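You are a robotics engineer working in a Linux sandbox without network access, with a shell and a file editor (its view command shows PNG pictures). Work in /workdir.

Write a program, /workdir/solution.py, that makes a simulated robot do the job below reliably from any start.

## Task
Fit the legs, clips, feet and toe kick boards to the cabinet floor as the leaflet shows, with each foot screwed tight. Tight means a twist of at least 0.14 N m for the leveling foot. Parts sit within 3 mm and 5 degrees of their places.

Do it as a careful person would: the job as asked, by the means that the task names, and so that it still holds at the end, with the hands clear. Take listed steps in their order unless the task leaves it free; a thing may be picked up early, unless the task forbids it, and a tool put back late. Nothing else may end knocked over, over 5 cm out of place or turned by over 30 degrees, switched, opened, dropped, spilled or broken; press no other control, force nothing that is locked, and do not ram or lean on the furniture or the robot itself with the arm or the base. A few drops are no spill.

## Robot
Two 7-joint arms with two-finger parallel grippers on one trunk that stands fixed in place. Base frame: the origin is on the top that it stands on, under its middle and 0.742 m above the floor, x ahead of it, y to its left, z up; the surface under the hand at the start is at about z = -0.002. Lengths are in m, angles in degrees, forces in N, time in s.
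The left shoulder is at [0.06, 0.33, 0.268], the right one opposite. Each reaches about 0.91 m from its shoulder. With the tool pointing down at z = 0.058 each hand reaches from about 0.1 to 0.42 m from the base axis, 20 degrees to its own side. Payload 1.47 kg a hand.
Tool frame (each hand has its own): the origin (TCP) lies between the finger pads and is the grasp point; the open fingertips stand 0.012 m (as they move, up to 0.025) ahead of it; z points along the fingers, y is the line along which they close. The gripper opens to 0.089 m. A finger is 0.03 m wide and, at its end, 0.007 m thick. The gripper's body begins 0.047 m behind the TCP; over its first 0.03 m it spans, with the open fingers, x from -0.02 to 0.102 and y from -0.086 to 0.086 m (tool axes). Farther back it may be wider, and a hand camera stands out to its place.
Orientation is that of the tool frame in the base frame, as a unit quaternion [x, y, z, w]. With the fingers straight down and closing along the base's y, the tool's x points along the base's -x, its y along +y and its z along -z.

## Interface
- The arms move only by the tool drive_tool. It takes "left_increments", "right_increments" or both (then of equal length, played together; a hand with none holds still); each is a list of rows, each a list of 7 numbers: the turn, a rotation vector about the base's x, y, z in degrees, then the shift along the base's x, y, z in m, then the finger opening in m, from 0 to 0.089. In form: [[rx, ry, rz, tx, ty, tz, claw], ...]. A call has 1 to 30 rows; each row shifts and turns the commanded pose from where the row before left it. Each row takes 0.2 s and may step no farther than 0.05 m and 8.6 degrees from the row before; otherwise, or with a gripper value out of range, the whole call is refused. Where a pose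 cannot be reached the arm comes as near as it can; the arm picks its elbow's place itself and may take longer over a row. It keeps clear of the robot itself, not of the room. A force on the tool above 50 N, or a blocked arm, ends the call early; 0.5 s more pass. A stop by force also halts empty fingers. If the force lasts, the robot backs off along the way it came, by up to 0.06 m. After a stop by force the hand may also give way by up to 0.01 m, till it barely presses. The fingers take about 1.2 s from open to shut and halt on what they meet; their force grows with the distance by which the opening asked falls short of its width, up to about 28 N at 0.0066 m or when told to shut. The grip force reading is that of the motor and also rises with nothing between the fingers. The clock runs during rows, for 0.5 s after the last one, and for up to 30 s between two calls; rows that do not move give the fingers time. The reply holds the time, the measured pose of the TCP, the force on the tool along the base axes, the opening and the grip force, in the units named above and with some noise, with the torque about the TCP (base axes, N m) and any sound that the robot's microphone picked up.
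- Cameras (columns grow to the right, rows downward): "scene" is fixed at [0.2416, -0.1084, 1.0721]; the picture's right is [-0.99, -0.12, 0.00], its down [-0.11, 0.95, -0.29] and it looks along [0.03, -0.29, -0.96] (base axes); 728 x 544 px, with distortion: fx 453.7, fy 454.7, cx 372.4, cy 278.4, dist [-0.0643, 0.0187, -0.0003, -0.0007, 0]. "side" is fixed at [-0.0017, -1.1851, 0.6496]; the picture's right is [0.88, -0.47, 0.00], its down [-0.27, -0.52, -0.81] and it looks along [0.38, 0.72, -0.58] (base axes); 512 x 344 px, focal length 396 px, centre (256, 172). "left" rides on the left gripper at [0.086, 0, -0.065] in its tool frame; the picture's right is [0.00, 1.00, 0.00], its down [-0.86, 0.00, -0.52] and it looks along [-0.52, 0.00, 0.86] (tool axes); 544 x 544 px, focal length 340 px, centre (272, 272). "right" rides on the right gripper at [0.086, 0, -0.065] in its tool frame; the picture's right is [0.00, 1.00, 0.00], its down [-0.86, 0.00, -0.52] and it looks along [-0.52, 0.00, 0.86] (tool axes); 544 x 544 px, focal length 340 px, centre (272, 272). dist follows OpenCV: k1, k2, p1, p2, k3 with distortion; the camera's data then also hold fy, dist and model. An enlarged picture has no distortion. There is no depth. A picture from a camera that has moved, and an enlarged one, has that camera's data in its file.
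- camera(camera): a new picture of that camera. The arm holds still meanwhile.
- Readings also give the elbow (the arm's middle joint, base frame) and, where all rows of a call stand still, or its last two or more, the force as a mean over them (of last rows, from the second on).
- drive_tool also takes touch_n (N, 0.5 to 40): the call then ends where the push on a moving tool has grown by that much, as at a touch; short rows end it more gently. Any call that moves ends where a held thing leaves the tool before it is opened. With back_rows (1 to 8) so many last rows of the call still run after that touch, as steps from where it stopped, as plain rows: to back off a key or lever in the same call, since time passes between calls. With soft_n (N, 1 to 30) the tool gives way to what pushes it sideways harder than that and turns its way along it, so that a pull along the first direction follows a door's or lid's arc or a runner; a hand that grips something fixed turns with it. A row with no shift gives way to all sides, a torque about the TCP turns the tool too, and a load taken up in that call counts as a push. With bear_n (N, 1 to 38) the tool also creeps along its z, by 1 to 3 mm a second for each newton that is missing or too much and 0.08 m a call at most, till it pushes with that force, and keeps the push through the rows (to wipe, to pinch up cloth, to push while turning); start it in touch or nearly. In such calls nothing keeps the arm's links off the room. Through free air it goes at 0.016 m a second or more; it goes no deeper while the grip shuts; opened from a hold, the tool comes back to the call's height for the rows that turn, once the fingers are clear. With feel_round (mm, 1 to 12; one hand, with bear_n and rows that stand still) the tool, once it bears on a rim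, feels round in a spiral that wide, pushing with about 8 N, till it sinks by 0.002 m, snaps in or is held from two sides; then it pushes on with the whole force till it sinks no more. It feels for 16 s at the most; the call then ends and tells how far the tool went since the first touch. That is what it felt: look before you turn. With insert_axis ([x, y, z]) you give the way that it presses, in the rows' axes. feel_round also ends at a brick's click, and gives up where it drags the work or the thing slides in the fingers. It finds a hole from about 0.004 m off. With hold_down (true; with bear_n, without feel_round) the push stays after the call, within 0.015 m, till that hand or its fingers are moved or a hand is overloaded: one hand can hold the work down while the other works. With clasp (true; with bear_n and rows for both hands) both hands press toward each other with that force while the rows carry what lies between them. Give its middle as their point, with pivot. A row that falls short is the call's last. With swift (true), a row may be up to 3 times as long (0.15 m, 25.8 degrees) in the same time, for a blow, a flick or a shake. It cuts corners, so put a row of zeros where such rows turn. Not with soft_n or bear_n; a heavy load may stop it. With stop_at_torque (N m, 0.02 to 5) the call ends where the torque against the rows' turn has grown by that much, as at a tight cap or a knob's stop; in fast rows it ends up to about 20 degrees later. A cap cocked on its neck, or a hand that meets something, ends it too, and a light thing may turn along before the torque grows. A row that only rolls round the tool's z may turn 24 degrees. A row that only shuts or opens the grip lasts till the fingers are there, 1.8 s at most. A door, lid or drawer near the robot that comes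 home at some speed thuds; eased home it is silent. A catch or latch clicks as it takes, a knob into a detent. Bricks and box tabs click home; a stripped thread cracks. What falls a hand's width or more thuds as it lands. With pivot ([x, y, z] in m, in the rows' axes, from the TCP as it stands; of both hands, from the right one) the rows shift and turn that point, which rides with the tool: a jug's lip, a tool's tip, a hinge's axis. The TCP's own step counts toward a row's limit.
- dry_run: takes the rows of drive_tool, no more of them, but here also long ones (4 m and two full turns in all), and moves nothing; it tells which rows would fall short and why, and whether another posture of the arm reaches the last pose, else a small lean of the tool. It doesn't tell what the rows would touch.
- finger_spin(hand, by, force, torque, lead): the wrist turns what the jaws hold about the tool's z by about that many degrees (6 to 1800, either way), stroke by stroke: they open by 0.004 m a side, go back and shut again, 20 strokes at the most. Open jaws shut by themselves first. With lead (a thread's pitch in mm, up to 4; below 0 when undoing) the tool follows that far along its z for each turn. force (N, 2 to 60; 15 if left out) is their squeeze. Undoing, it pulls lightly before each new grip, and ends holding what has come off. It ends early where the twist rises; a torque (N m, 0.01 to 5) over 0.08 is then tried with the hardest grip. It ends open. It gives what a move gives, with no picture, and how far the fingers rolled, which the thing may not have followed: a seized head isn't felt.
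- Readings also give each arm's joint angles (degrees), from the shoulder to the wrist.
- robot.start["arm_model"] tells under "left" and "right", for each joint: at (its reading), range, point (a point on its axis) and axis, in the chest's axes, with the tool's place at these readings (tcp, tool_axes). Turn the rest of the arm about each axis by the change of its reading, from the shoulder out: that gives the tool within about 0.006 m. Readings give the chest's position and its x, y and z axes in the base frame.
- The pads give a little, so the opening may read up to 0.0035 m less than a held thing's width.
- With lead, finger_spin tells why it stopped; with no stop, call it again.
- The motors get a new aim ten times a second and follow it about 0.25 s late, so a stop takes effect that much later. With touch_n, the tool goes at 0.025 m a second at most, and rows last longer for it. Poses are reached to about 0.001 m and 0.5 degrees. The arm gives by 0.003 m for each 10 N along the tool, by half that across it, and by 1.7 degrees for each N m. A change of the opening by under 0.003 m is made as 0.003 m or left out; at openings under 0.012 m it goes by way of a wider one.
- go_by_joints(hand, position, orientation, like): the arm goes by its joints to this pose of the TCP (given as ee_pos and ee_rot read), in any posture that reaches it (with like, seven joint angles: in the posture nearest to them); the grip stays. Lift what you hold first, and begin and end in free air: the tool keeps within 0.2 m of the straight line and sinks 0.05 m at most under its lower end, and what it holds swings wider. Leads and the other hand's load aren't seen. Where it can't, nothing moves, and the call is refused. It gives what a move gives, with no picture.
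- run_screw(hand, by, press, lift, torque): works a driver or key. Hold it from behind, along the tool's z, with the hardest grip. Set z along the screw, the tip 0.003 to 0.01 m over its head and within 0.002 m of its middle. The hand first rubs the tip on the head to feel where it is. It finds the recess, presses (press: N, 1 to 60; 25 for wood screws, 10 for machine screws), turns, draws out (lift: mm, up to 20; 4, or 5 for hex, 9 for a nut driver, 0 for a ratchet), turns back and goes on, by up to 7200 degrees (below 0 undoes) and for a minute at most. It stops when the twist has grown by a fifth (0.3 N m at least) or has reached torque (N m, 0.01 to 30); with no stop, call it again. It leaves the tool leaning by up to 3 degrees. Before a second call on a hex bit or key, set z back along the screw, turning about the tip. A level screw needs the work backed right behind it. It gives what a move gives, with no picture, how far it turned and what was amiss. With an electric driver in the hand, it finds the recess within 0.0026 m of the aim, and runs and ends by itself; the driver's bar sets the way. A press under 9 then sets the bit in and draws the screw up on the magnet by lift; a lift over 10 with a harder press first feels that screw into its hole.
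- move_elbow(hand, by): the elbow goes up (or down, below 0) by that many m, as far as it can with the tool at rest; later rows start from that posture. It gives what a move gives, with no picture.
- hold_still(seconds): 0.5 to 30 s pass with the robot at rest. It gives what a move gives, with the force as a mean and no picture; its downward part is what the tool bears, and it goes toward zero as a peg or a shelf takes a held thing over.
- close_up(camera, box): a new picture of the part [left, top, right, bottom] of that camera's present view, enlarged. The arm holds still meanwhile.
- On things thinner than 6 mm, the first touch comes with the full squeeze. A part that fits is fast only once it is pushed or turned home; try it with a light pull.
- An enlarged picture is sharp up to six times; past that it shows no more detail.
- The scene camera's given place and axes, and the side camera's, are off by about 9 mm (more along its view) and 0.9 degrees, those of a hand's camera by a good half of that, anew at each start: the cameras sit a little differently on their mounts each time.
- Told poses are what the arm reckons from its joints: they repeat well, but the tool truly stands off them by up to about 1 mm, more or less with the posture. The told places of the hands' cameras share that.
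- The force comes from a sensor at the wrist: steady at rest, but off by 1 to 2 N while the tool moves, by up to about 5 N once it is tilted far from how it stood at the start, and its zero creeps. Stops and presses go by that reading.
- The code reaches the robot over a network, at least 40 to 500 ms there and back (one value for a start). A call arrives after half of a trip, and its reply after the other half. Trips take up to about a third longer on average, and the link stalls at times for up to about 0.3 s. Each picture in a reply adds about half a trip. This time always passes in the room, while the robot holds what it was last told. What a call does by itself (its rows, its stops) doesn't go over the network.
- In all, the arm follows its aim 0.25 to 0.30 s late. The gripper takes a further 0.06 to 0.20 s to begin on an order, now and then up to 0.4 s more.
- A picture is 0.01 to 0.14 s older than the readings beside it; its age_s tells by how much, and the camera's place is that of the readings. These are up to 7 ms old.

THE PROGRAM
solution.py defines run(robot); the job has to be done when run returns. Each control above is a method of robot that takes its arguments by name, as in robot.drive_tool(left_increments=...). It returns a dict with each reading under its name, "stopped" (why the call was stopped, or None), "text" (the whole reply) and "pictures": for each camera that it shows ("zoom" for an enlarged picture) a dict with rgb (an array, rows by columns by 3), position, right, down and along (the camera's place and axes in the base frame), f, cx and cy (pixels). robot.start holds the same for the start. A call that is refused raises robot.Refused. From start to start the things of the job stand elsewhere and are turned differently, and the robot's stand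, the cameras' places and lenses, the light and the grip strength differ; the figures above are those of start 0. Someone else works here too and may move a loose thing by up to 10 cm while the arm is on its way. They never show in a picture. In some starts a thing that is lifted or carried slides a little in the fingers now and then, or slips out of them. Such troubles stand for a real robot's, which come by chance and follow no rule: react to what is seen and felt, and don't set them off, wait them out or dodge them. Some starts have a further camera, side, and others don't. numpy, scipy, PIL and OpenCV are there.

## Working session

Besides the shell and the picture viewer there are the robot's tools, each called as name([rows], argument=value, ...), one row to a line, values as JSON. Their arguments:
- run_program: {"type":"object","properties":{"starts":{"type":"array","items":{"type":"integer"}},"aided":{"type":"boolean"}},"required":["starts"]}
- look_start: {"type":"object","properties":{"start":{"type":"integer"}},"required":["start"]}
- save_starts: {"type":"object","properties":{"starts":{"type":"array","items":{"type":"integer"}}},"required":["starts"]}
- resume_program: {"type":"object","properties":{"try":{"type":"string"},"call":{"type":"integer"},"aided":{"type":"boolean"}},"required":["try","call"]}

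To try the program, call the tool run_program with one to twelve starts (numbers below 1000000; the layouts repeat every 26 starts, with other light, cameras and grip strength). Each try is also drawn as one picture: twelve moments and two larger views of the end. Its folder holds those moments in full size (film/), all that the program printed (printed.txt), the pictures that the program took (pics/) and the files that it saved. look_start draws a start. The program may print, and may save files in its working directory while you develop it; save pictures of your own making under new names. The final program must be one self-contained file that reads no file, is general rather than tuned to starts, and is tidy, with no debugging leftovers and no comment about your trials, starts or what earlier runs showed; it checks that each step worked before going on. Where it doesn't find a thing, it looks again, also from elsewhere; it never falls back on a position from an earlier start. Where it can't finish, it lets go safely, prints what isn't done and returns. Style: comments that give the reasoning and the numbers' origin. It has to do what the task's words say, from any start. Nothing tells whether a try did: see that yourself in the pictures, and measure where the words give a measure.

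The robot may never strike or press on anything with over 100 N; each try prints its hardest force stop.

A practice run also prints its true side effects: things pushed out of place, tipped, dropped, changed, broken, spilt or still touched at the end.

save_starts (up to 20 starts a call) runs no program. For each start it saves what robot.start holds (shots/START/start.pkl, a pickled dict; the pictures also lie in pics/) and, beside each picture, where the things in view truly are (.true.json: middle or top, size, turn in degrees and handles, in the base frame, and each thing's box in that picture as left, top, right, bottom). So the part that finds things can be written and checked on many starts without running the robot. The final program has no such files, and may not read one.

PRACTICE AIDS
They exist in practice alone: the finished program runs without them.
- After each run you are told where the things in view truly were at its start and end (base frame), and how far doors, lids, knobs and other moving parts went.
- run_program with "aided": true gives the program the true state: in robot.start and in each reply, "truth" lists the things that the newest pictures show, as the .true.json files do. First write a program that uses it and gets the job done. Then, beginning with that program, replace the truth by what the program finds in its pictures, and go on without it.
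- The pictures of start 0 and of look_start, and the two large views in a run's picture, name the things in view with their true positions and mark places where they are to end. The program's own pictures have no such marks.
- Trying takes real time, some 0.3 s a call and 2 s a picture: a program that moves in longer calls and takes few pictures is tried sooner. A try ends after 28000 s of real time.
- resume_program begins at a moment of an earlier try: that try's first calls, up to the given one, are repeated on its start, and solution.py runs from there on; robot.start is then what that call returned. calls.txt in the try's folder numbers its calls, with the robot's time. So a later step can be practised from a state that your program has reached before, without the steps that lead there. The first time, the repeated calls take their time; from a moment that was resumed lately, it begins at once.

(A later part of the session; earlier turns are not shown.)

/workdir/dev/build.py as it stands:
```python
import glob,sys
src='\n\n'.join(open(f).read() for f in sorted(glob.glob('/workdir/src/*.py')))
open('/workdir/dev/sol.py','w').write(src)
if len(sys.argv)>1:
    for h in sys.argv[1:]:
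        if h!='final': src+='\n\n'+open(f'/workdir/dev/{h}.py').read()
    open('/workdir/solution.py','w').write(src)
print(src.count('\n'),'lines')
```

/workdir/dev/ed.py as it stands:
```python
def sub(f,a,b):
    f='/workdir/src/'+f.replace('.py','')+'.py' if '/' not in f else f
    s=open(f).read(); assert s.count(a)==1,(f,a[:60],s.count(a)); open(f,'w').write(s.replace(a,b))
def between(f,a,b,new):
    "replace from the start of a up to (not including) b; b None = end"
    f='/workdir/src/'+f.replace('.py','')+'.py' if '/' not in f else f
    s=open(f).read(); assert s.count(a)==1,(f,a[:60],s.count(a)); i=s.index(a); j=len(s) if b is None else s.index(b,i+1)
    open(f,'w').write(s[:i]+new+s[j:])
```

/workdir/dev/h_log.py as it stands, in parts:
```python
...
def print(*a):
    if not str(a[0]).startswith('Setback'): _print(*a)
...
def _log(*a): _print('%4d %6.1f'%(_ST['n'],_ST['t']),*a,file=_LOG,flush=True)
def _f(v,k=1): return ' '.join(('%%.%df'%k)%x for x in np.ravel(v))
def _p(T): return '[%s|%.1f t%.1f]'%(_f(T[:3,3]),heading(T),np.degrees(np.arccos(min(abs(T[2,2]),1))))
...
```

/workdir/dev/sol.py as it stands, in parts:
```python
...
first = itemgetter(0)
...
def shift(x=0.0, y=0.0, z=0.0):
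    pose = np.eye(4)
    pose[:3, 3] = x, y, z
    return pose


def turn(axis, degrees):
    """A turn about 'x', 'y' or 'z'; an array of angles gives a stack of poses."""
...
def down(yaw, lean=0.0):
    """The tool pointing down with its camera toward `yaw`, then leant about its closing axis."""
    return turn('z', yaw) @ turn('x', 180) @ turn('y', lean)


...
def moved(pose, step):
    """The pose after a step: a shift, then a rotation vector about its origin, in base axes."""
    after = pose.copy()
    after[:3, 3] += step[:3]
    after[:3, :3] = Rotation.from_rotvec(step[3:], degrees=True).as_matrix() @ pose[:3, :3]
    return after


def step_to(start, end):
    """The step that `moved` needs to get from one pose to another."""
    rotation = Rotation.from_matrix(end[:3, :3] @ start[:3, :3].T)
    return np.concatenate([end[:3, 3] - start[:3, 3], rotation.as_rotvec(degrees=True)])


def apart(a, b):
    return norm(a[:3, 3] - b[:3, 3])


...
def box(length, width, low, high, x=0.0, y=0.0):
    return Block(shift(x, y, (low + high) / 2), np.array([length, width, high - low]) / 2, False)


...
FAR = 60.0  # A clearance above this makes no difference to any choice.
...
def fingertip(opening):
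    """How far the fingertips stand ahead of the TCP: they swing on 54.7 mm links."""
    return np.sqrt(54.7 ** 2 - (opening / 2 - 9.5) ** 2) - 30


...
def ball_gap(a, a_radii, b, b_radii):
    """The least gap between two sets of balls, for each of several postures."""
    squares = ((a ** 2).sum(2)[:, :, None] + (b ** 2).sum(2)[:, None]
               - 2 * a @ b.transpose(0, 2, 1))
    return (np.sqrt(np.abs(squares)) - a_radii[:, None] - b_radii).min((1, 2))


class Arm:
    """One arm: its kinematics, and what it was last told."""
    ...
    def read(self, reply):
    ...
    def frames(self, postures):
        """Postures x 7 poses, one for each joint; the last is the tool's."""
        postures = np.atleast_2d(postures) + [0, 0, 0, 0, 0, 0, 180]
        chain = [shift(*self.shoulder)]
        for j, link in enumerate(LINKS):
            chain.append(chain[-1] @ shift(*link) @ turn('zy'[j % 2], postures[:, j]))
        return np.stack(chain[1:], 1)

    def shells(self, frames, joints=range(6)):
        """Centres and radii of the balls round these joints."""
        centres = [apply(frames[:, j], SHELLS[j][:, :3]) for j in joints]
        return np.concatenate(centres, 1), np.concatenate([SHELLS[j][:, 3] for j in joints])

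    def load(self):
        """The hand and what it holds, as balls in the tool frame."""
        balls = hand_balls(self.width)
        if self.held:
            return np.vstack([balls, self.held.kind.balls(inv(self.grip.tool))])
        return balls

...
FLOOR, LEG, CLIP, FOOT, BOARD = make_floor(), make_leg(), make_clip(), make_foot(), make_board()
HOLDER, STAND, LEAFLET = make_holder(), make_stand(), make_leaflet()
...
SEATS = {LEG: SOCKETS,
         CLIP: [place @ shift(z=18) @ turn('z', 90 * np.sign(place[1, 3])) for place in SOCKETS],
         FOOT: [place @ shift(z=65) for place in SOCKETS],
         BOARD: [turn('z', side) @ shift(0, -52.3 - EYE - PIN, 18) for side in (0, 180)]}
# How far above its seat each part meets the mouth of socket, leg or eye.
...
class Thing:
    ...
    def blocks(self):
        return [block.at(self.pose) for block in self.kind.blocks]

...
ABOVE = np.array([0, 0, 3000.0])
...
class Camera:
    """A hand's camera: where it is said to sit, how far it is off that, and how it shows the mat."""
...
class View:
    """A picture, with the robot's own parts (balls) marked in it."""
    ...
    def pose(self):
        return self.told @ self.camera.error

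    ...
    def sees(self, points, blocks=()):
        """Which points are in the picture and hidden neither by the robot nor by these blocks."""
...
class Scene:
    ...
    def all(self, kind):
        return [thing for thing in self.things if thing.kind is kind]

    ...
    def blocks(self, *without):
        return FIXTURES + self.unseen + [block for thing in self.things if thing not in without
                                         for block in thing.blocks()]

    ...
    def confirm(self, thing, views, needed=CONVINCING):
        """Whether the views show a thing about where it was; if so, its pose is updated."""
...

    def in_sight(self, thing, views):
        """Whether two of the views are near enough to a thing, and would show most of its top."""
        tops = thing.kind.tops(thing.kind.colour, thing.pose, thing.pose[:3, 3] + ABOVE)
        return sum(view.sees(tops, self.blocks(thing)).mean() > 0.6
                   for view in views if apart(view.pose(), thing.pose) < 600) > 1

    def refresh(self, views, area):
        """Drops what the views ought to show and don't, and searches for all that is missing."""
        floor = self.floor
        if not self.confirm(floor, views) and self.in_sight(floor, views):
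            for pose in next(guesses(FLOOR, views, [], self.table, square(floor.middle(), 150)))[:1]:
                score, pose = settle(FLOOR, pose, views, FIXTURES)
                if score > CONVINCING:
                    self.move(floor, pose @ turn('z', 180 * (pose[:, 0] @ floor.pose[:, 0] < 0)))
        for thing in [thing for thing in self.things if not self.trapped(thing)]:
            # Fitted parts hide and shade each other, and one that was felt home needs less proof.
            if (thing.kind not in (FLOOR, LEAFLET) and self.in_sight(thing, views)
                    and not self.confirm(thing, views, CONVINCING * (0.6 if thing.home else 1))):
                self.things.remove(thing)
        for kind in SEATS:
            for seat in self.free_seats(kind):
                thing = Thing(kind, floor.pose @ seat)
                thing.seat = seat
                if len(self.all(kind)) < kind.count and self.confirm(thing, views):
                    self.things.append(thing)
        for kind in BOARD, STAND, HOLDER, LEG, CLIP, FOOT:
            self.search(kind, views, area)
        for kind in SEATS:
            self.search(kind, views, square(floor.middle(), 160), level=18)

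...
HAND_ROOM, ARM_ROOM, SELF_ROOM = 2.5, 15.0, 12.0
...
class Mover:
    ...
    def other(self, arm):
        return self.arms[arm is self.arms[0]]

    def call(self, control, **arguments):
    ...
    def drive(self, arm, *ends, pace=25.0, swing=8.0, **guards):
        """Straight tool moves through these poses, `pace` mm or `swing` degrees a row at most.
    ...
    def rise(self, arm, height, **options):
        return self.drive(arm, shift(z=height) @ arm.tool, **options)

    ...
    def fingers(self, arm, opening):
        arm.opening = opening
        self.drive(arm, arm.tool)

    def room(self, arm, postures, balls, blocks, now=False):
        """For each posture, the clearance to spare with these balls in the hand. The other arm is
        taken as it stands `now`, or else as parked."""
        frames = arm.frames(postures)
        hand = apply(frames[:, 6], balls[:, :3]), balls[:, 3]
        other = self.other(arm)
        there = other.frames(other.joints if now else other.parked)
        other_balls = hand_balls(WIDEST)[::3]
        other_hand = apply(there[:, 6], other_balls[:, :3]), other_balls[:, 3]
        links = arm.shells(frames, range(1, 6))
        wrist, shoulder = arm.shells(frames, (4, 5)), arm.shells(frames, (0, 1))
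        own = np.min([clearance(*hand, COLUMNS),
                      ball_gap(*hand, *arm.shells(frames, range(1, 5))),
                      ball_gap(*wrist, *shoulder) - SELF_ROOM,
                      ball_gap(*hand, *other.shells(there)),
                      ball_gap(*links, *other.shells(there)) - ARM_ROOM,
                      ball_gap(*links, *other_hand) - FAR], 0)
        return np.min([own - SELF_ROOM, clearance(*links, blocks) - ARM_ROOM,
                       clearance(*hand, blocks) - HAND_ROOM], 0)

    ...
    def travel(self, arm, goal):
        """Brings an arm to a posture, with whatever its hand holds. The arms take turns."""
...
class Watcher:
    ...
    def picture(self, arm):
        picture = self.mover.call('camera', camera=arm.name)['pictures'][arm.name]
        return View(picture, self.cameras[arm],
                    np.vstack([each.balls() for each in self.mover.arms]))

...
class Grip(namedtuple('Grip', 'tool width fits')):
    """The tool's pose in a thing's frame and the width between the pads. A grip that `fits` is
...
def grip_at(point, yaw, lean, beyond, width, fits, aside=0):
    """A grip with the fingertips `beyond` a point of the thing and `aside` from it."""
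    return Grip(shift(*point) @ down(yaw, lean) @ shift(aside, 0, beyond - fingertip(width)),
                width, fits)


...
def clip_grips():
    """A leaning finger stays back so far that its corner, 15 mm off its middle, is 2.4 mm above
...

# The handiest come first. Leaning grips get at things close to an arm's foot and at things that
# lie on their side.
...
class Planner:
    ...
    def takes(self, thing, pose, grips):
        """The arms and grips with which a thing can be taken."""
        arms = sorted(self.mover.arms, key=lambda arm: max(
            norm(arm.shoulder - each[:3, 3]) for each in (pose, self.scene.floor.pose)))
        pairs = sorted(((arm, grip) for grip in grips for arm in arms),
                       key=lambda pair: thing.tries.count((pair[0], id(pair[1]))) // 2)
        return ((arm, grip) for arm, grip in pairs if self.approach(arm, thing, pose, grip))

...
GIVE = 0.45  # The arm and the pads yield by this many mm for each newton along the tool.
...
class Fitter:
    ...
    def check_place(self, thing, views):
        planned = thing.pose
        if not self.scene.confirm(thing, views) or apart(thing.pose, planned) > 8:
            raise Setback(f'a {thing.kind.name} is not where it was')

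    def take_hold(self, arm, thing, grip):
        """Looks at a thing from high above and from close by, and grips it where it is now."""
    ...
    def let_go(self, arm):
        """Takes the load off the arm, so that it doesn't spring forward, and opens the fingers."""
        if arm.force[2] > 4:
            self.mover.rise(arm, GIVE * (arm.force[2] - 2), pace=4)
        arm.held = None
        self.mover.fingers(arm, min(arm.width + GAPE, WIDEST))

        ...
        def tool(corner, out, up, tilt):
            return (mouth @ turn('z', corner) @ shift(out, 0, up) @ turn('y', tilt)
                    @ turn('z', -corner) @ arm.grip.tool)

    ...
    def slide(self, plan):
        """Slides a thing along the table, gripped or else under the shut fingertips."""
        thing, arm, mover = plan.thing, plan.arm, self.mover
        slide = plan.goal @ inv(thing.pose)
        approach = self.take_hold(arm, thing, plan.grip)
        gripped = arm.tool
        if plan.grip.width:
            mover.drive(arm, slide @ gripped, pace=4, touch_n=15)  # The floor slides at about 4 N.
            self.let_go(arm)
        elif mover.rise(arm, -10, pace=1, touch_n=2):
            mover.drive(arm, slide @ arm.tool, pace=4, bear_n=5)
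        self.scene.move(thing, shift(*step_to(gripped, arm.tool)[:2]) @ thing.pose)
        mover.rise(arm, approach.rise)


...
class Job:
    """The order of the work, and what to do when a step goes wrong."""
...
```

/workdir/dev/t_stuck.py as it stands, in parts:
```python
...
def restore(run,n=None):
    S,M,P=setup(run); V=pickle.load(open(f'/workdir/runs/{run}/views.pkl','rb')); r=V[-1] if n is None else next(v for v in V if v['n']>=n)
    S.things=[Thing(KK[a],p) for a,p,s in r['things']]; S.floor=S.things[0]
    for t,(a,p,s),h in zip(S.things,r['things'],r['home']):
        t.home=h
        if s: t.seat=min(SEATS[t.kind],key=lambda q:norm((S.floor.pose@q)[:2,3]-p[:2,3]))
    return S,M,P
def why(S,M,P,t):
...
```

run_program(starts=[0,26,52,78], aided=true)

```text
start 0: the program ran to its end; ended at 382 s after 231 calls; force stops 0; side effects: none; picture: runs/023_start0/film.png
truly, at the start (base frame, m): cabinet floor middle [0.32, -0.337, 0.018], turned -90.0 degrees; cabinet leg middle [0.086, -0.201, 0.041], turned 29.0 degrees; toe kick clip middle [0.363, -0.825, 0.005], turned -104.0 degrees; cabinet leg middle [0.314, -0.07, 0.041], turned -90.0 degrees; toe kick clip middle [0.144, -0.527, 0.005], turned 143.0 degrees; cabinet leg middle [0.297, 0.017, 0.041], turned 16.0 degrees; toe kick clip middle [0.259, -0.791, 0.005], turned -30.0 degrees; cabinet leg middle [0.156, -0.091, 0.041], turned 37.0 degrees; toe kick clip middle [0.454, -0.785, 0.005], turned -35.0 degrees; toe kick board middle [0.328, -0.154, 0.048], turned -176.0 degrees; toe kick board middle [0.339, -0.53, 0.048], turned 3.0 degrees; leveling foot middle [0.197, -0.609, 0.02], turned -153.0 degrees; leveling foot middle [0.105, -0.663, 0.016], turned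 11.0 degrees; leveling foot middle [0.233, -0.709, 0.016], turned -85.0 degrees; leveling foot middle [0.366, -0.72, 0.016], turned -25.0 degrees; leaflet middle [0.588, -0.132, 0.131], turned 91.0 degrees
truly, at the end (base frame, m): cabinet floor middle [0.32, -0.337, 0.018], turned -90.0 degrees; toe kick clip middle [0.363, -0.825, 0.005], turned -104.0 degrees; cabinet leg middle [0.26, -0.02, 0.013], turned -95.0 degrees; toe kick clip middle [0.144, -0.527, 0.005], turned 143.0 degrees; cabinet leg middle [0.299, 0.049, 0.041], turned 22.0 degrees; toe kick clip middle [0.2, -0.793, 0.005], turned -30.0 degrees; toe kick clip middle [0.454, -0.785, 0.005], turned -35.0 degrees; toe kick board middle [0.328, -0.154, 0.048], turned -176.0 degrees; toe kick board middle [0.339, -0.53, 0.048], turned 3.0 degrees; leveling foot middle [0.197, -0.609, 0.02], turned -153.0 degrees; leveling foot middle [0.105, -0.663, 0.016], turned 11.0 degrees; leveling foot middle [0.233, -0.709, 0.016], turned -85.0 degrees; leveling foot middle [0.366, -0.72, 0.016], turned -25.0 degrees; leaflet middle [0.58, 0.328, 0.131], turned -89.0 degrees; short brass trim middle [0.329, 0.192, 0.006], turned -89.0 degrees; short brass trim middle [0.328, 0.247, 0.006], turned -89.0 degrees

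start 26: the program ran to its end; ended at 230 s after 112 calls; force stops 0; side effects: none; picture: runs/023_start26/film.png
truly, at the start (base frame, m): cabinet floor middle [0.32, -0.337, 0.018], turned -90.0 degrees; cabinet leg middle [0.086, -0.201, 0.041], turned 29.0 degrees; toe kick clip middle [0.363, -0.825, 0.006], turned -104.0 degrees; cabinet leg middle [0.314, -0.07, 0.041], turned -90.0 degrees; toe kick clip middle [0.144, -0.527, 0.006], turned 143.0 degrees; cabinet leg middle [0.297, 0.017, 0.041], turned 16.0 degrees; toe kick clip middle [0.259, -0.791, 0.006], turned -30.0 degrees; cabinet leg middle [0.156, -0.091, 0.041], turned 37.0 degrees; toe kick clip middle [0.454, -0.785, 0.006], turned -35.0 degrees; toe kick board middle [0.328, -0.154, 0.049], turned -176.0 degrees; toe kick board middle [0.339, -0.53, 0.049], turned 3.0 degrees; leveling foot middle [0.197, -0.609, 0.02], turned -153.0 degrees; leveling foot middle [0.104, -0.663, 0.016], turned 11.0 degrees; leveling foot middle [0.233, -0.709, 0.016], turned -85.0 degrees; leveling foot middle [0.366, -0.72, 0.016], turned -25.0 degrees; leaflet middle [0.588, -0.132, 0.131], turned 91.0 degrees
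truly, at the end (base frame, m): cabinet floor middle [0.32, -0.337, 0.018], turned -90.0 degrees; cabinet leg middle [0.086, -0.201, 0.041], turned 29.0 degrees; toe kick clip middle [0.363, -0.825, 0.006], turned -104.0 degrees; cabinet leg middle [0.314, -0.07, 0.041], turned -90.0 degrees; toe kick clip middle [0.144, -0.527, 0.006], turned 143.0 degrees; cabinet leg middle [0.297, 0.017, 0.041], turned 16.0 degrees; toe kick clip middle [0.259, -0.791, 0.006], turned -30.0 degrees; cabinet leg middle [0.156, -0.091, 0.041], turned 37.0 degrees; toe kick clip middle [0.454, -0.785, 0.006], turned -35.0 degrees; toe kick board middle [0.29, 0.111, 0.012], turned 180.0 degrees; toe kick board middle [0.339, -0.53, 0.049], turned 3.0 degrees; leveling foot middle [0.197, -0.609, 0.02], turned -153.0 degrees; leveling foot middle [0.104, -0.663, 0.016], turned 11.0 degrees; leveling foot middle [0.233, -0.709, 0.016], turned -85.0 degrees; leveling foot middle [0.366, -0.72, 0.016], turned -25.0 degrees; board stand middle [0.327, -0.147, 0.007], turned 4.0 degrees
CRASH TypeError("'NoneType' object is not subscriptable")

start 52: the program ran to its end; ended at 207 s after 123 calls; force stops 0; side effects: none; picture: runs/023_start52/film.png
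truly, at the start (base frame, m): cabinet floor middle [0.269, -0.288, 0.011], turned -90.0 degrees; cabinet leg middle [0.034, -0.153, 0.034], turned 29.0 degrees; toe kick clip middle [0.312, -0.776, -0.002], turned -104.0 degrees; cabinet leg middle [0.263, -0.021, 0.034], turned -90.0 degrees; toe kick clip middle [0.093, -0.479, -0.002], turned 143.0 degrees; cabinet leg middle [0.245, 0.066, 0.034], turned 16.0 degrees; toe kick clip middle [0.208, -0.742, -0.002], turned -30.0 degrees; cabinet leg middle [0.105, -0.042, 0.034], turned 37.0 degrees; toe kick clip middle [0.403, -0.736, -0.002], turned -35.0 degrees; toe kick board middle [0.276, -0.106, 0.041], turned -176.0 degrees; toe kick board middle [0.287, -0.481, 0.041], turned 3.0 degrees; leveling foot middle [0.146, -0.561, 0.013], turned -153.0 degrees; leveling foot middle [0.053, -0.614, 0.009], turned 11.0 degrees; leveling foot middle [0.182, -0.66, 0.009], turned -85.0 degrees; leveling foot middle [0.315, -0.671, 0.009], turned -25.0 degrees; leaflet middle [0.537, -0.083, 0.124], turned 91.0 degrees
truly, at the end (base frame, m): cabinet floor middle [0.269, -0.288, 0.011], turned -90.0 degrees; cabinet leg middle [0.034, -0.153, 0.034], turned 29.0 degrees; toe kick clip middle [0.312, -0.776, -0.002], turned -104.0 degrees; cabinet leg middle [0.263, -0.021, 0.034], turned -90.0 degrees; toe kick clip middle [0.093, -0.479, -0.002], turned 143.0 degrees; cabinet leg middle [0.105, 0.062, 0.034], turned 22.0 degrees; toe kick clip middle [0.208, -0.742, -0.002], turned -30.0 degrees; cabinet leg middle [0.105, -0.042, 0.034], turned 37.0 degrees; toe kick clip middle [0.403, -0.736, -0.002], turned -35.0 degrees; toe kick board middle [0.282, 0.112, 0.004], turned 178.0 degrees; toe kick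 board middle [0.287, -0.481, 0.041], turned 3.0 degrees; leveling foot middle [0.146, -0.561, 0.013], turned -153.0 degrees; leveling foot middle [0.053, -0.614, 0.009], turned 11.0 degrees; leveling foot middle [0.182, -0.66, 0.009], turned -85.0 degrees; leveling foot middle [0.315, -0.671, 0.009], turned -25.0 degrees; board stand middle [0.276, -0.098, 0.0], turned 4.0 degrees
CRASH StopIteration()

start 78: the program ran to its end; ended at 198 s after 104 calls; force stops 0; side effects: kick board0 is still touched; picture: runs/023_start78/film.png
truly, at the start (base frame, m): cabinet floor middle [0.318, -0.237, 0.011], turned -90.0 degrees; cabinet leg middle [0.083, -0.101, 0.034], turned 29.0 degrees; toe kick clip middle [0.361, -0.725, -0.001], turned -104.0 degrees; cabinet leg middle [0.312, 0.03, 0.034], turned -90.0 degrees; toe kick clip middle [0.142, -0.427, -0.001], turned 143.0 degrees; cabinet leg middle [0.294, 0.117, 0.034], turned 16.0 degrees; toe kick clip middle [0.256, -0.691, -0.001], turned -30.0 degrees; cabinet leg middle [0.153, 0.009, 0.034], turned 37.0 degrees; toe kick clip middle [0.451, -0.685, -0.001], turned -35.0 degrees; toe kick board middle [0.325, -0.054, 0.042], turned -176.0 degrees; toe kick board middle [0.336, -0.43, 0.042], turned 3.0 degrees; leveling foot middle [0.195, -0.509, 0.013], turned -153.0 degrees; leveling foot middle [0.102, -0.563, 0.009], turned 11.0 degrees; leveling foot middle [0.231, -0.609, 0.009], turned -85.0 degrees; leveling foot middle [0.364, -0.62, 0.009], turned -25.0 degrees; leaflet middle [0.586, -0.032, 0.124], turned 91.0 degrees
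truly, at the end (base frame, m): cabinet floor middle [0.318, -0.237, 0.011], turned -90.0 degrees; cabinet leg middle [0.083, -0.101, 0.034], turned 29.0 degrees; toe kick clip middle [0.361, -0.725, -0.001], turned -104.0 degrees; cabinet leg middle [0.312, 0.03, 0.034], turned -90.0 degrees; toe kick clip middle [0.142, -0.427, -0.001], turned 143.0 degrees; cabinet leg middle [0.294, 0.117, 0.034], turned 16.0 degrees; toe kick clip middle [0.256, -0.691, -0.001], turned -30.0 degrees; toe kick clip middle [0.451, -0.685, -0.001], turned -35.0 degrees; toe kick board middle [0.325, -0.055, 0.182], turned -176.0 degrees; toe kick board middle [0.336, -0.43, 0.042], turned 3.0 degrees; leveling foot middle [0.195, -0.509, 0.013], turned -153.0 degrees; leveling foot middle [0.102, -0.563, 0.009], turned 11.0 degrees; leveling foot middle [0.231, -0.609, 0.009], turned -85.0 degrees; leveling foot middle [0.364, -0.62, 0.009], turned -25.0 degrees; board stand middle [0.325, -0.048, 0.0], turned 4.0 degrees; leaflet middle [0.586, -0.032, 0.124], turned 91.0 degrees
CRASH Setback('the hand has no room at the board')
```

```bash
cd /workdir; sed -n '/^ *[0-9]* *[0-9.]* table/,$p' runs/023_start0/log.txt | grep -v "confirm\| go \|^ *[0-9]* *[0-9.]*    [a-z ]* \[" | cut -c1-170 | grep -A3 "to2\|GOT\|EXPECT\|SETB\|REFUS\| Q " | grep -v "to5\|d1(0.0 0.0 0.0 0.0)" | head -70; grep "TRUTH\|BOARD\|refresh" runs/023_start26/log.txt runs/023_start52/log.txt | cut -c1-260
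```

```text
  94  168.3    r d10(0.0 0.0 0.0 -10.0) to2 [258.2 -789.3 36.1|1.0 t0.1] F 0.0 0.2 0.3 T0.00 w0.0 STOP stopped in row 5 (right hand): the force on the tool changed
  95  171.8    r d15(0.0 -60.0 0.0 0.0) be5 [200.2 -791.0 36.0|1.1 t0.4] F 2.1 0.3 5.7 T-0.01 w0.0 
  96  173.6    r d6(0.0 0.0 0.0 140.0)  [198.6 -788.4 172.9|1.1 t0.4] F 0.1 0.2 -0.1 T-0.01 w0.0 
  96  173.6 EXPECT [205.0 -783.9 -1.7|-119.2 t0.0]
 108  187.8   refresh 4 views; gone new
 108  187.8 GOT [205.4 -784.5 -1.7|-119.4 t0.0]
 108  187.8 == slide right clip[205.4 -784.5 -1.7|-119.4 t0.0] g134 [165.4 -804.5 -1.7|-119.4 t0.0]
--
 116  206.0    r d10(0.0 0.0 0.0 -10.0) to2 [204.9 -788.5 32.6|29.5 t20.1] F 0.2 0.0 0.1 T0.01 w0.0 
 117  207.8    r d6(0.0 0.0 0.0 140.0)  [204.9 -788.9 173.2|29.5 t20.0] F 0.1 0.1 -0.4 T0.00 w0.0 
 117  207.8 EXPECT [204.5 -784.3 -1.7|-119.6 t0.0]
 129  221.7   refresh 4 views; gone new
 129  221.7 GOT [205.5 -784.3 -1.7|-119.4 t0.0]
 129  221.7 == slide right clip[205.5 -784.3 -1.7|-119.4 t0.0] g134 [255.5 -784.3 -1.7|-119.4 t0.0]
 132  229.5 !! SETBACK a clip is not where it was
 132  229.5 EXPECT [205.5 -784.3 -1.7|-119.4 t0.0]
 144  244.2   refresh 4 views; gone new
 144  244.2 GOT [205.5 -784.3 -1.7|-119.2 t0.0]
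--
 180  304.0    r d10(0.0 0.0 0.0 -10.0) to2 [313.1 -70.3 107.1|0.3 t0.2] F 0.3 -0.1 0.2 T0.00 w0.0 STOP stopped in row 5 (right hand): the force on the tool changed
 181  307.6    r d15(0.0 -60.0 0.0 0.0) be5 [255.0 -69.3 107.1|0.5 t0.5] F 1.5 0.6 4.6 T0.00 w0.0 
 182  310.1    r d6(0.0 0.0 0.0 140.0)  [253.5 -70.5 243.7|0.3 t0.1] F 0.3 -0.1 -0.2 T0.00 w0.0 
 182  310.1 EXPECT [255.4 -69.1 -1.7|89.5 t0.0]
 194  325.1   refresh 4 views; gone new
 194  325.1 GOT [256.6 -69.8 -1.7|89.2 t0.0]
 194  325.1 == slide right leg[256.6 -69.8 -1.7|89.2 t0.0] g66 [256.6 -19.8 -1.7|89.2 t0.0]
--
 202  341.6    r d10(0.0 0.0 0.0 -10.0) to2 [261.8 -66.3 107.3|31.1 t20.1] F 0.0 -0.3 0.4 T0.01 w0.0 STOP stopped in row 9 (right hand): the force on the tool changed
 203  344.7    r d13(0.0 0.0 50.0 0.0) be5 [263.6 -15.6 99.7|31.1 t20.1] F 0.1 -0.2 -0.2 T0.02 w0.0 
 204  346.7    r d6(0.0 0.0 0.0 140.0)  [263.4 -15.8 239.0|31.1 t20.2] F 0.2 -0.1 -0.6 T0.01 w0.0 
 204  346.7 EXPECT [258.3 -18.8 -1.7|90.1 t0.0]
 216  362.1   refresh 4 views; gone leg[258.3 -18.8 -1.7|90.1 t0.0] new leg[256.6 -63.6 13.3|-98.2 t90.0]
 216  362.1 GOT [256.6 -63.6 13.3|-98.2 t90.0]
 216  362.1 == slide right leg[256.6 -63.6 13.3|-98.2 t90.0] g66 [316.6 -63.6 13.3|-98.2 t90.0]
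 216  362.1 !! SETBACK the hand has no room at the leg
 216  362.1 EXPECT [256.6 -63.6 13.3|-98.2 t90.0]
 228  376.6   refresh 4 views; gone new
 228  376.6 GOT [256.8 -63.6 13.3|-78.5 t90.0]
 231  381.8 REFUSED go_by_joints it found no way there; nothing moved from 65.0 30.5 -17.3 53.1 3.3 82.8 142.4 to 78.7 44.6 -2.9 70.7 -6.0 98.8 166.8 w 0.0
 231  381.8 !! SETBACK go_by_joints was refused: it found no way there; nothing moved
 231  381.8 Q 65.0 30.5 -17.3 53.1 3.3 82.8 142.4
 231  381.8 end real 387 cpu 58
runs/023_start26/log.txt: 112  229.2   refresh 4 views; gone board[289.9 70.7 4.7|179.9 t25.0] new board[289.9 155.4 4.5|179.9 t90.0]
runs/023_start26/log.txt: 112  229.2 TRUTH [([0.29, 0.111, 0.012], 180.0, 90), ([0.339, -0.53, 0.049], 3.0, 0), ([0.327, -0.147, 0.007], 4.0, 0)]
runs/023_start26/log.txt: 112  229.2 BOARD [[-1.0, -0.0, -0.0, 289.93], [0.0, -0.0, -1.0, 155.38], [0.0, -1.0, 0.0, 4.53], [0.0, 0.0, 0.0, 1.0]]
runs/023_start26/log.txt:    f=M.reach(a,[shift(z=120)@T,T],a.load(),S.blocks(a.held,*S.all(BOARD))); M.travel(a,f[0][0])
runs/023_start52/log.txt: 123  206.5   refresh 4 views; gone board[290.5 69.9 -3.2|-180.0 t24.8] leg[245.3 65.4 -8.1|16.1 t0.0] new board[282.8 156.3 -2.4|178.0 t89.7] leg[103.8 61.4 -8.1|23.4 t0.0]
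runs/023_start52/log.txt: 123  206.5 TRUTH [([0.282, 0.112, 0.004], 178.0, 90), ([0.287, -0.481, 0.041], 3.0, 0), ([0.276, -0.098, 0.0], 4.0, 0)]
runs/023_start52/log.txt: 123  206.5 BOARD [[-1.0, 0.0, -0.03, 282.83], [0.03, 0.01, -1.0, 156.35], [-0.0, -1.0, -0.01, -2.43], [0.0, 0.0, 0.0, 1.0]]
runs/023_start52/log.txt:    GRIPS[BOARD]+=gs; arm,g=next(P.takes(t,t.pose,gs)); a=arm; _log('G',g.tool.round(2).tolist())
```

```bash
cd /workdir && cat > /tmp/e.py <<'E'
from ed import *
between('45_scene','    def in_sight(self','    def refresh','''    def sightings(self, thing, views):
        """How many of the views are near enough to a thing, and would show most of its top."""
        tops = thing.kind.tops(thing.kind.colour, thing.pose, thing.pose[:3, 3] + ABOVE)
        return sum(view.sees(tops, self.blocks(thing)).mean() > 0.6
                   for view in views if apart(view.pose(), thing.pose) < 600)

''')
sub('45_scene','self.in_sight(floor, views):','self.sightings(floor, views) > 1:')
sub('45_scene','self.in_sight(thing, views)\n','self.sightings(thing, views) > 1\n')
sub('80_fitting','''        planned = thing.pose
        if not self.scene.confirm(thing, views) or apart(thing.pose, planned) > 8:
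''','''        planned = thing.pose
        seen = self.scene.confirm(thing, views)
        hidden = thing.kind is not FLOOR and not self.scene.sightings(thing, views)
        if not (seen or hidden) or apart(thing.pose, planned) > 8:
''')
sub('80_fitting','''        elif mover.rise(arm, -10, pace=1, touch_n=2):
''','''        else:
            mover.rise(arm, -14, pace=1, touch_n=2)
''')
between('70_grips','# The handiest come first.','    BOARD: [','''def endwise_grips(height, half, sides):
    """Grips on the two ends of a thing that lies on one of these sides, `half` from its axis."""
    return [Grip(shift(z=height / 2) @ turn('z', side) @ turn('x', 90)
                 @ grip_at((0, 0, half - 15), yaw, lean, 0, height, False).tool, height, False)
            for side in sides for yaw in (0, 180) for lean in both(0, 20, 40)]


# The handiest come first. Leaning grips get at things close to an arm's foot and at things that
# lie on their side.
GRIPS = {
    LEG: [grip_at((0, 0, 74), 0, lean, 24, 30, True) for lean in both(0, 20, 35, 50)]
    + [grip_at((0, 0, 58), 0, lean, beyond, 30, True) for beyond in (1.5, -4) for lean in both(45)]
    + [grip_at((0, 0, 42.5 + z), 0, lean, -2, 30, False)
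       for z in both(0, 20, 38) for lean in both(90, 70, 110, 50, 130)]
    + endwise_grips(85, 15, [0]),
    CLIP: list(clip_grips()) + endwise_grips(14, 20, [0, 90, 180]),
    FOOT: [grip_at((0, 0, 29), 0, lean, 4.5, 43.8, abs(lean) < 40, aside)
           for aside in both(0, 7) for lean in both(0, 15, 30, 51, 70, 90, 105)]
    + [grip_at((0, 0, 8), 0, lean, 2, 14.6, False) for lean in both(135, 122, 148, 165) + [180]]
    + endwise_grips(35, 12, [0]),
''')
E
PYTHONPATH=dev python3 /tmp/e.py
cat > dev/h_rest.py <<'E'
def _restore(J,run,n):
    "state of a logged run as of its last picture up to call n"
    V=[r for r in pickle.load(open(f'/workdir/runs/{run}/views.pkl','rb')) if r['n']<=n]; S,W=J.scene,J.watcher
    KK={k.name:k for k in (FLOOR,LEG,CLIP,FOOT,BOARD,HOLDER,STAND,LEAFLET)}; A={a.name:a for a in J.mover.arms}; W.cameras={}
    i=next(i for i,r in enumerate(V) if len(r['things'])>1); last=V[-1]
    for r in V[:i]:
        pic=dict(r['pic'],rgb=cv2.imdecode(r['png'],1)); a=A[r['arm']]
        if a not in W.cameras:
            W.cameras[a]=Camera(pic,r['tool']); L=[l for l in open(f'/workdir/runs/{run}/log.txt') if ' table ' in l][0].split('table')[1].replace(';','').split()
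            W.cameras[a].error=moved(np.eye(4),np.float64(L[1:7] if a.name=='right' else L[7:13]))
        W.overview.append(View(pic,W.cameras[a],r['balls']))
    W.covers=[b for k,p,s in V[i]['things'] if KK[k] in SEATS for b in Thing(KK[k],p).blocks()]
    S.things=[Thing(KK[a],p) for a,p,s in last['things']]; S.floor=S.things[0]; S.table=last['table']; S.unseen=[box(600,800,0,275,740,860)]; J.surveyed=True
    for t,(a,p,s),h in zip(S.things,last['things'],last['home']):
        t.home=h
        if s: t.seat=min(SEATS[t.kind],key=lambda q:norm((S.floor.pose@q)[:2,3]-p[:2,3]))
    for a in A.values(): a.opening=a.width
def _resumed(robot,run,n):
    robot.start['pictures']=pickle.load(open('/workdir/shots/0/start.pkl','rb'))['pictures']
    J=Job(robot); _restore(J,run,n); return J
E
cat > dev/h_x.py <<'E'
def _run(robot):
    J=_resumed(robot,'023_start26',112); S,M,W,P,F=J.scene,J.mover,J.watcher,J.planner,J.fitter; a=M.arms[0]
    def tr(name): _log('TRUTH',[(x['centre'],x['yaw'],x['tilt']) for x in _ST['truth'] if name in x['name'] and x['centre'][1]>-.1])
    def raw(a,q):
        T=a.frames(q)[0,6]
        try: M.call('go_by_joints',hand=a.name,position=(T[:3,3]/1000).tolist(),orientation=Rotation.from_matrix(T[:3,:3]).as_quat().tolist(),like=list(q*a.signs))
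        except Refusal: pass
    t=max(S.all(BOARD),key=lambda t:t.pose[1,3]); t.pose=np.array([[-1.0, -0.0, -0.0, 289.93], [0.0, -0.0, -1.0, 155.38], [0.0, -1.0, 0.0, 4.53], [0.0, 0.0, 0.0, 1.0]])
    q0=np.array([65.7,30.7,-18.5,53,4.1,82.9,141.9]); q1=np.array([78.7,44.6,-2.9,70.7,-6,98.8,166.8])
    M.travel(a,q0); s=step_to(a.tool,a.frames(q1)[0,6])/10
    _log('DRY',robot.dry_run(right_increments=[[*s[3:],*s[:3]/1000,.089]]*10)['text'][:600])
    raw(M.arms[1],np.array([95,30.,0,40,0,85,0])); raw(a,q1); _log('Q',_f(a.joints)); raw(a,q0); raw(M.arms[1],M.arms[1].parked)
    g=Grip(shift(0,6+3,45)@turn('x',-90)@down(0)@shift(z=-fingertip(89)),89,False); gs=[g,g._replace(tool=g.tool@turn('z',180))]; GRIPS[BOARD]+=gs
    a,g=next(P.takes(t,t.pose,gs)); co=F.close_on; F.close_on=lambda *x:0; F.take_hold(a,t,g); F.close_on=co; _log('RIM+3',_p(a.tool))
    M.rise(a,-13,pace=1,touch_n=8); W.picture(a)
    M.drive(a,a.tool,bear_n=25,feel_round=3,insert_axis=[0,0,-1]); W.picture(a); M.rise(a,GIVE*a.force[2]); M.fingers(a,0); M.rise(a,15,pace=3); W.picture(a); tr('board'); M.rise(a,-14,pace=3); M.fingers(a,89); M.rise(a,25,pace=3); W.picture(a); tr('board')
    if a.force[2]<-1.2: return
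    M.rise(a,130)
    gs=[Grip(shift(x,8,38)@down(yaw,s*45)@shift(-s*15,0,-fingertip(10)),10,False) for yaw,s in ((90,-1),(-90,1)) for x in (90,-90)]
    GRIPS[BOARD]+=gs; a,g=next(P.takes(t,t.pose,gs)); _log('G',g.tool.round(2).tolist())
    F.take_hold(a,t,g); W.picture(a); M.rise(a,30,pace=3); M.call('hold_still',seconds=2); W.picture(a); tr('board')
    p=a.tool@inv(g.tool)
    for k in range(1,4): M.drive(a,*[p@turn('x',-30*k+10*j)@g.tool for j in (2,1,0)],pace=5,swing=3); W.picture(a); tr('board')
    M.call('hold_still',seconds=10); W.picture(a); tr('board')
    M.rise(a,-45,pace=2,touch_n=3); F.let_go(a); M.drive(a,a.tool@shift(z=-60)); W.picture(a); tr('board')
E
python3 dev/build.py h_log h_rest h_x; tail -n2 runs/023_start26/calls.txt | cut -c1-100
```

```text
2049 lines
111 229.2 s hold_still
112 229.6 s camera
```

resume_program(try="023_start26", call=112, aided=true)

```text
start 26: the program ran to its end; ended at 243 s after 7 calls; force stops 0; side effects: none; picture: runs/024_start26/film.png
truly, at the start (base frame, m): cabinet floor middle [0.32, -0.337, 0.018], turned -90.0 degrees; cabinet leg middle [0.086, -0.201, 0.041], turned 29.0 degrees; toe kick clip middle [0.363, -0.825, 0.006], turned -104.0 degrees; cabinet leg middle [0.314, -0.07, 0.041], turned -90.0 degrees; toe kick clip middle [0.144, -0.527, 0.006], turned 143.0 degrees; cabinet leg middle [0.297, 0.017, 0.041], turned 16.0 degrees; toe kick clip middle [0.259, -0.791, 0.006], turned -30.0 degrees; cabinet leg middle [0.156, -0.091, 0.041], turned 37.0 degrees; toe kick clip middle [0.454, -0.785, 0.006], turned -35.0 degrees; toe kick board middle [0.328, -0.154, 0.049], turned -176.0 degrees; toe kick board middle [0.339, -0.53, 0.049], turned 3.0 degrees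; leveling foot middle [0.197, -0.609, 0.02], turned -153.0 degrees; leveling foot middle [0.104, -0.663, 0.016], turned 11.0 degrees; leveling foot middle [0.233, -0.709, 0.016], turned -85.0 degrees; leveling foot middle [0.366, -0.72, 0.016], turned -25.0 degrees; leaflet middle [0.588, -0.132, 0.131], turned 91.0 degrees
truly, at the end (base frame, m): cabinet floor middle [0.32, -0.337, 0.018], turned -90.0 degrees; toe kick clip middle [0.363, -0.825, 0.006], turned -104.0 degrees; cabinet leg middle [0.314, -0.07, 0.041], turned -90.0 degrees; toe kick clip middle [0.144, -0.527, 0.006], turned 143.0 degrees; cabinet leg middle [0.297, 0.017, 0.041], turned 16.0 degrees; toe kick clip middle [0.259, -0.791, 0.006], turned -30.0 degrees; cabinet leg middle [0.156, -0.091, 0.041], turned 37.0 degrees; toe kick clip middle [0.454, -0.785, 0.006], turned -35.0 degrees; toe kick board middle [0.29, 0.111, 0.012], turned 180.0 degrees; toe kick board middle [0.339, -0.53, 0.049], turned 3.0 degrees; leveling foot middle [0.197, -0.609, 0.02], turned -153.0 degrees; leveling foot middle [0.104, -0.663, 0.016], turned 11.0 degrees; leveling foot middle [0.233, -0.709, 0.016], turned -85.0 degrees; leveling foot middle [0.366, -0.72, 0.016], turned -25.0 degrees; leaflet middle [0.58, 0.328, 0.131], turned -89.0 degrees; short brass trim middle [0.329, 0.192, 0.007], turned -89.0 degrees
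CRASH StopIteration()
```

```bash
cd /workdir && cut -c1-420 runs/024_start26/log.txt | head -20; cat > /tmp/w.py <<'E'
import sys; sys.path.insert(0,'/workdir/dev')
from t_stuck import *
S,M,P=restore('023_start26')
t=max(S.all(BOARD),key=lambda t:t.pose[1,3]); t.pose=np.array([[-1.0, -0.0, -0.0, 289.93], [0.0, -0.0, -1.0, 155.38], [0.0, -1.0, 0.0, 4.53], [0.0, 0.0, 0.0, 1.0]])
g=Grip(shift(0,6+3,45)@turn('x',-90)@down(0)@shift(z=-fingertip(89)),89,False); gs=[g,g._replace(tool=g.tool@turn('z',180))]; GRIPS[BOARD]+=gs
GRIPS[BOARD]+=[Grip(shift(x,8,38)@down(yaw,s*45)@shift(-s*15,0,-fingertip(10)),10,False) for yaw,s in ((90,-1),(-90,1)) for x in (90,-90)]
why(S,M,P,t)
E
python3 /tmp/w.py | cut -c1-150
```

```text
   1  232.8    r go  [455.1 194.2 397.1|-90.3 t15.6] F 0.2 -0.2 -0.1 T0.02 w88.8 
   3  234.2 DRY right hand would fall short: row 9, 10 (row 9: the arm would meet the other arm; short by 0.02 m and 2.0 degrees; no clear posture reaches the last pose from here; it does with the tool turned by [11.0, 9.0, -6.0] degrees about the base axes)
   4  238.1    l go  [2.9 988.1 493.2|95.1 t24.7] F 0.1 -0.4 -0.8 T0.00 w88.8 
   5  238.1 REFUSED go_by_joints it found no way there; nothing moved from 64.8 30.6 -16.8 53.0 3.0 82.8 142.5 to 78.7 44.6 -2.9 70.7 -6.0 98.8 166.8 w 88.8
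   5  238.1 !! SETBACK go_by_joints was refused: it found no way there; nothing moved
   5  238.1 Q 64.8 30.6 -16.8 53.0 3.0 82.8 142.5
   6  239.6    r go  [455.2 194.1 396.7|-90.3 t15.6] F 0.4 0.2 0.0 T0.00 w88.8 
   7  242.3    l go  [28.0 701.3 361.7|94.9 t0.1] F -0.4 -0.4 -0.7 T0.00 w88.8 
   7  242.3 Traceback (most recent call last):
  File "solution.py", line 1998, in run
    try: _run(_Robot(robot))
         ~~~~^^^^^^^^^^^^^^^
  File "solution.py", line 2038, in _run
    a,g=next(P.takes(t,t.pose,gs)); co=F.close_on; F.close_on=lambda *x:0; F.take_hold(a,t,g); F.close_on=co; _log('RIM+3',_p(a.tool))
        ~~~~^^^^^^^^^^^^^^^^^^^^^^
StopIteration

   7  242.3 end real 9 cpu 0
[]
[]
False False
```

```bash
cd /workdir && cat > /tmp/w.py <<'E'
import sys; sys.path.insert(0,'/workdir/dev')
from vt import *
a=Arm('right',-1); o=Arm('left',1)
for ok,q in [(0,(78.7,44.6,-2.9,70.7,-6,98.8,166.8)),(0,(76.5,46.1,-3.9,69.2,-4.6,107,162)),(1,(75.4,33.3,-10.3,61.5,-.6,96.6,158.6)),(1,(74.3,41.8,-6.9,68.4,-8.3,97,161.9)),(1,(73.9,44.2,-5.9,69,-5.5,101,162.2))]:
    F=a.frames(q); c,r=a.shells(F,range(1,6)); p=F[0,:,:3,3]
    seg=np.vstack([np.linspace(p[i],p[i+1],40) for i in (3,5)])
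    print(ok,(norm(c[0]-o.shoulder,axis=1)-r).min().round(),norm(seg-o.shoulder,axis=1).min().round(),ball_gap(c,r,*o.shells(o.frames(o.parked))).round(),p[4])
E
python3 /tmp/w.py; sed -i 's/t.pose=np.array(\(.*\)1.0\]\])$/t.pose=np.array(\11.0]])@turn("z",180)/' dev/h_x.py; grep -c 'turn("z",180)' dev/h_x.py; sed -i '/M.travel(a,q0)/d; /DRY/d; /raw(M.arms/d' dev/h_x.py; python3 dev/build.py h_log h_rest h_x
```

```text
0 118.0 178.0 [35.] [192.11 240.74 363.77]
0 144.0 202.0 [63.] [220.5  237.96 357.61]
1 246.0 263.0 [51.] [252.97 186.29 535.44]
1 205.0 254.0 [91.] [256.76 217.98 407.55]
1 188.0 243.0 [93.] [256.51 223.13 379.03]
1
2046 lines
```

resume_program(try="023_start26", call=112, aided=true)

```text
start 26: the program ran to its end; ended at 230 s after 0 calls; force stops 0; side effects: none; picture: runs/025_start26/film.png
truly, at the start (base frame, m): cabinet floor middle [0.32, -0.337, 0.018], turned -90.0 degrees; cabinet leg middle [0.086, -0.201, 0.041], turned 29.0 degrees; toe kick clip middle [0.363, -0.825, 0.006], turned -104.0 degrees; cabinet leg middle [0.314, -0.07, 0.041], turned -90.0 degrees; toe kick clip middle [0.144, -0.527, 0.006], turned 143.0 degrees; cabinet leg middle [0.297, 0.017, 0.041], turned 16.0 degrees; toe kick clip middle [0.259, -0.791, 0.006], turned -30.0 degrees; cabinet leg middle [0.156, -0.091, 0.041], turned 37.0 degrees; toe kick clip middle [0.454, -0.785, 0.006], turned -35.0 degrees; toe kick board middle [0.328, -0.154, 0.049], turned -176.0 degrees; toe kick board middle [0.339, -0.53, 0.049], turned 3.0 degrees; leveling foot middle [0.197, -0.609, 0.02], turned -153.0 degrees; leveling foot middle [0.104, -0.663, 0.016], turned 11.0 degrees; leveling foot middle [0.233, -0.709, 0.016], turned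 -85.0 degrees; leveling foot middle [0.366, -0.72, 0.016], turned -25.0 degrees; leaflet middle [0.588, -0.132, 0.131], turned 91.0 degrees
truly, at the end (base frame, m): cabinet floor middle [0.32, -0.337, 0.018], turned -90.0 degrees; cabinet leg middle [0.086, -0.201, 0.041], turned 29.0 degrees; toe kick clip middle [0.363, -0.825, 0.006], turned -104.0 degrees; cabinet leg middle [0.314, -0.07, 0.041], turned -90.0 degrees; toe kick clip middle [0.144, -0.527, 0.006], turned 143.0 degrees; cabinet leg middle [0.297, 0.017, 0.041], turned 16.0 degrees; toe kick clip middle [0.259, -0.791, 0.006], turned -30.0 degrees; cabinet leg middle [0.156, -0.091, 0.041], turned 37.0 degrees; toe kick clip middle [0.454, -0.785, 0.006], turned -35.0 degrees; toe kick board middle [0.29, 0.111, 0.012], turned 180.0 degrees; toe kick board middle [0.339, -0.53, 0.049], turned 3.0 degrees; leveling foot middle [0.197, -0.609, 0.02], turned -153.0 degrees; leveling foot middle [0.104, -0.663, 0.016], turned 11.0 degrees; leveling foot middle [0.233, -0.709, 0.016], turned -85.0 degrees; leveling foot middle [0.366, -0.72, 0.016], turned -25.0 degrees; board stand middle [0.327, -0.147, 0.007], turned 4.0 degrees
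CRASH StopIteration()
```

```bash
cd /workdir && cut -c1-330 runs/025_start26/log.txt | grep -v " go " | head -60
```

```text
   0    0.0 Traceback (most recent call last):
  File "solution.py", line 1998, in run
    try: _run(_Robot(robot))
         ~~~~^^^^^^^^^^^^^^^
  File "solution.py", line 2035, in _run
    a,g=next(P.takes(t,t.pose,gs)); co=F.close_on; F.close_on=lambda *x:0; F.take_hold(a,t,g); F.close_on=co; _log('RIM+3',_p(a.tool))
        ~~~~^^^^^^^^^^^^^^^^^^^^^^
StopIteration

   0    0.0 end real 0 cpu 0
```

```bash
cd /workdir && cat > /tmp/e.py <<'E'
from ed import *
sub('50_motion','''                      ball_gap(*hand, *other.shells(there)),
                      ball_gap(*links, *other.shells(there)) - ARM_ROOM,
''','''                      ball_gap(*hand, *other.shells(there)) - FAR / 2,
                      ball_gap(*links, *other.shells(there)) - FAR,
''')
E
PYTHONPATH=dev python3 /tmp/e.py; python3 dev/build.py; sed -i 's/1.0\]\])$/1.0]])@turn("z",180)/' /tmp/w.py; cat > /tmp/w.py <<'E'
import sys; sys.path.insert(0,'/workdir/dev')
from t_stuck import *
S,M,P=restore('023_start26')
t=max(S.all(BOARD),key=lambda t:t.pose[1,3]); t.pose=np.array([[-1.0, -0.0, -0.0, 289.93], [0.0, -0.0, -1.0, 155.38], [0.0, -1.0, 0.0, 4.53], [0.0, 0.0, 0.0, 1.0]])@turn('z',180)
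g=Grip(shift(0,6+3,45)@turn('x',-90)@down(90)@shift(z=-fingertip(89)),89,False); print((t.pose@g.tool))
g=Grip(shift(0,6+3,45)@turn('x',-90)@down(0)@shift(z=-fingertip(89)),89,False); gs=[g,g._replace(tool=g.tool@turn('z',180))]; GRIPS[BOARD]+=gs;print((t.pose@g.tool))
GRIPS[BOARD]+=[Grip(shift(x,8,38)@down(yaw,s*45)@shift(-s*15,0,-fingertip(10)),10,False) for yaw,s in ((90,-1),(-90,1)) for x in (90,-90)]
why(S,M,P,t)
E
python3 /tmp/w.py | cut -c1-150
```

```text
1919 lines
[[  0.     1.     0.   289.93]
 [  1.    -0.     0.   110.38]
 [  0.     0.    -1.    25.57]
 [  0.     0.     0.     1.  ]]
[[  1.     0.    -0.   289.93]
 [  0.    -1.    -0.   110.38]
 [ -0.     0.    -1.    25.57]
 [  0.     0.     0.     1.  ]]
g93 spin 0 col 48.0 blocks 13.4 leg [13.4 13.4] fits False w 10 [-90.    35.94  44.73] [ 0.   -0.71 -0.71]
g92 spin 0 col 48.0 blocks 13.4 leg [13.4 13.4] fits False w 10 [90.   35.94 44.73] [ 0.   -0.71 -0.71]
g95 spin 0 col 48.0 blocks 6.5 leg [6.5 6.5] fits False w 10 [-90.    35.94  44.73] [-0.   -0.71 -0.71]
g94 spin 0 col 48.0 blocks 6.5 leg [6.5 6.5] fits False w 10 [90.   35.94 44.73] [-0.   -0.71 -0.71]
g90 spin 0 col 48.0 blocks -6.2 leg [-6.2 -6.2] fits False w 89 [ 0.   21.04 45.  ] [ 0. -1.  0.]
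g91 spin 0 col 48.0 blocks -6.2 leg [-6.2 -6.2] fits False w 89 [ 0.   21.04 45.  ] [ 0. -1.  0.]
[('right', [92]), ('left', [92]), ('right', [93]), ('left', [93]), ('right', [94]), ('left', [94]), ('right', [95]), ('left', [95])]
[]
False False
```

```bash
cd /workdir && python3 - <<'E'
s=open('dev/h_x.py').read(); i=s.index('    g=Grip(shift(0,6+3'); j=s.index('    gs=[Grip(shift(x,8,38)')
open('dev/h_x.py','w').write(s[:i]+s[j:].replace("p@turn('x',-30*k+10*j)@g.tool","p@turn('x',-30*k+10*j)@g.tool"))
E
python3 dev/build.py h_log h_rest h_x
```

```text
2040 lines
```

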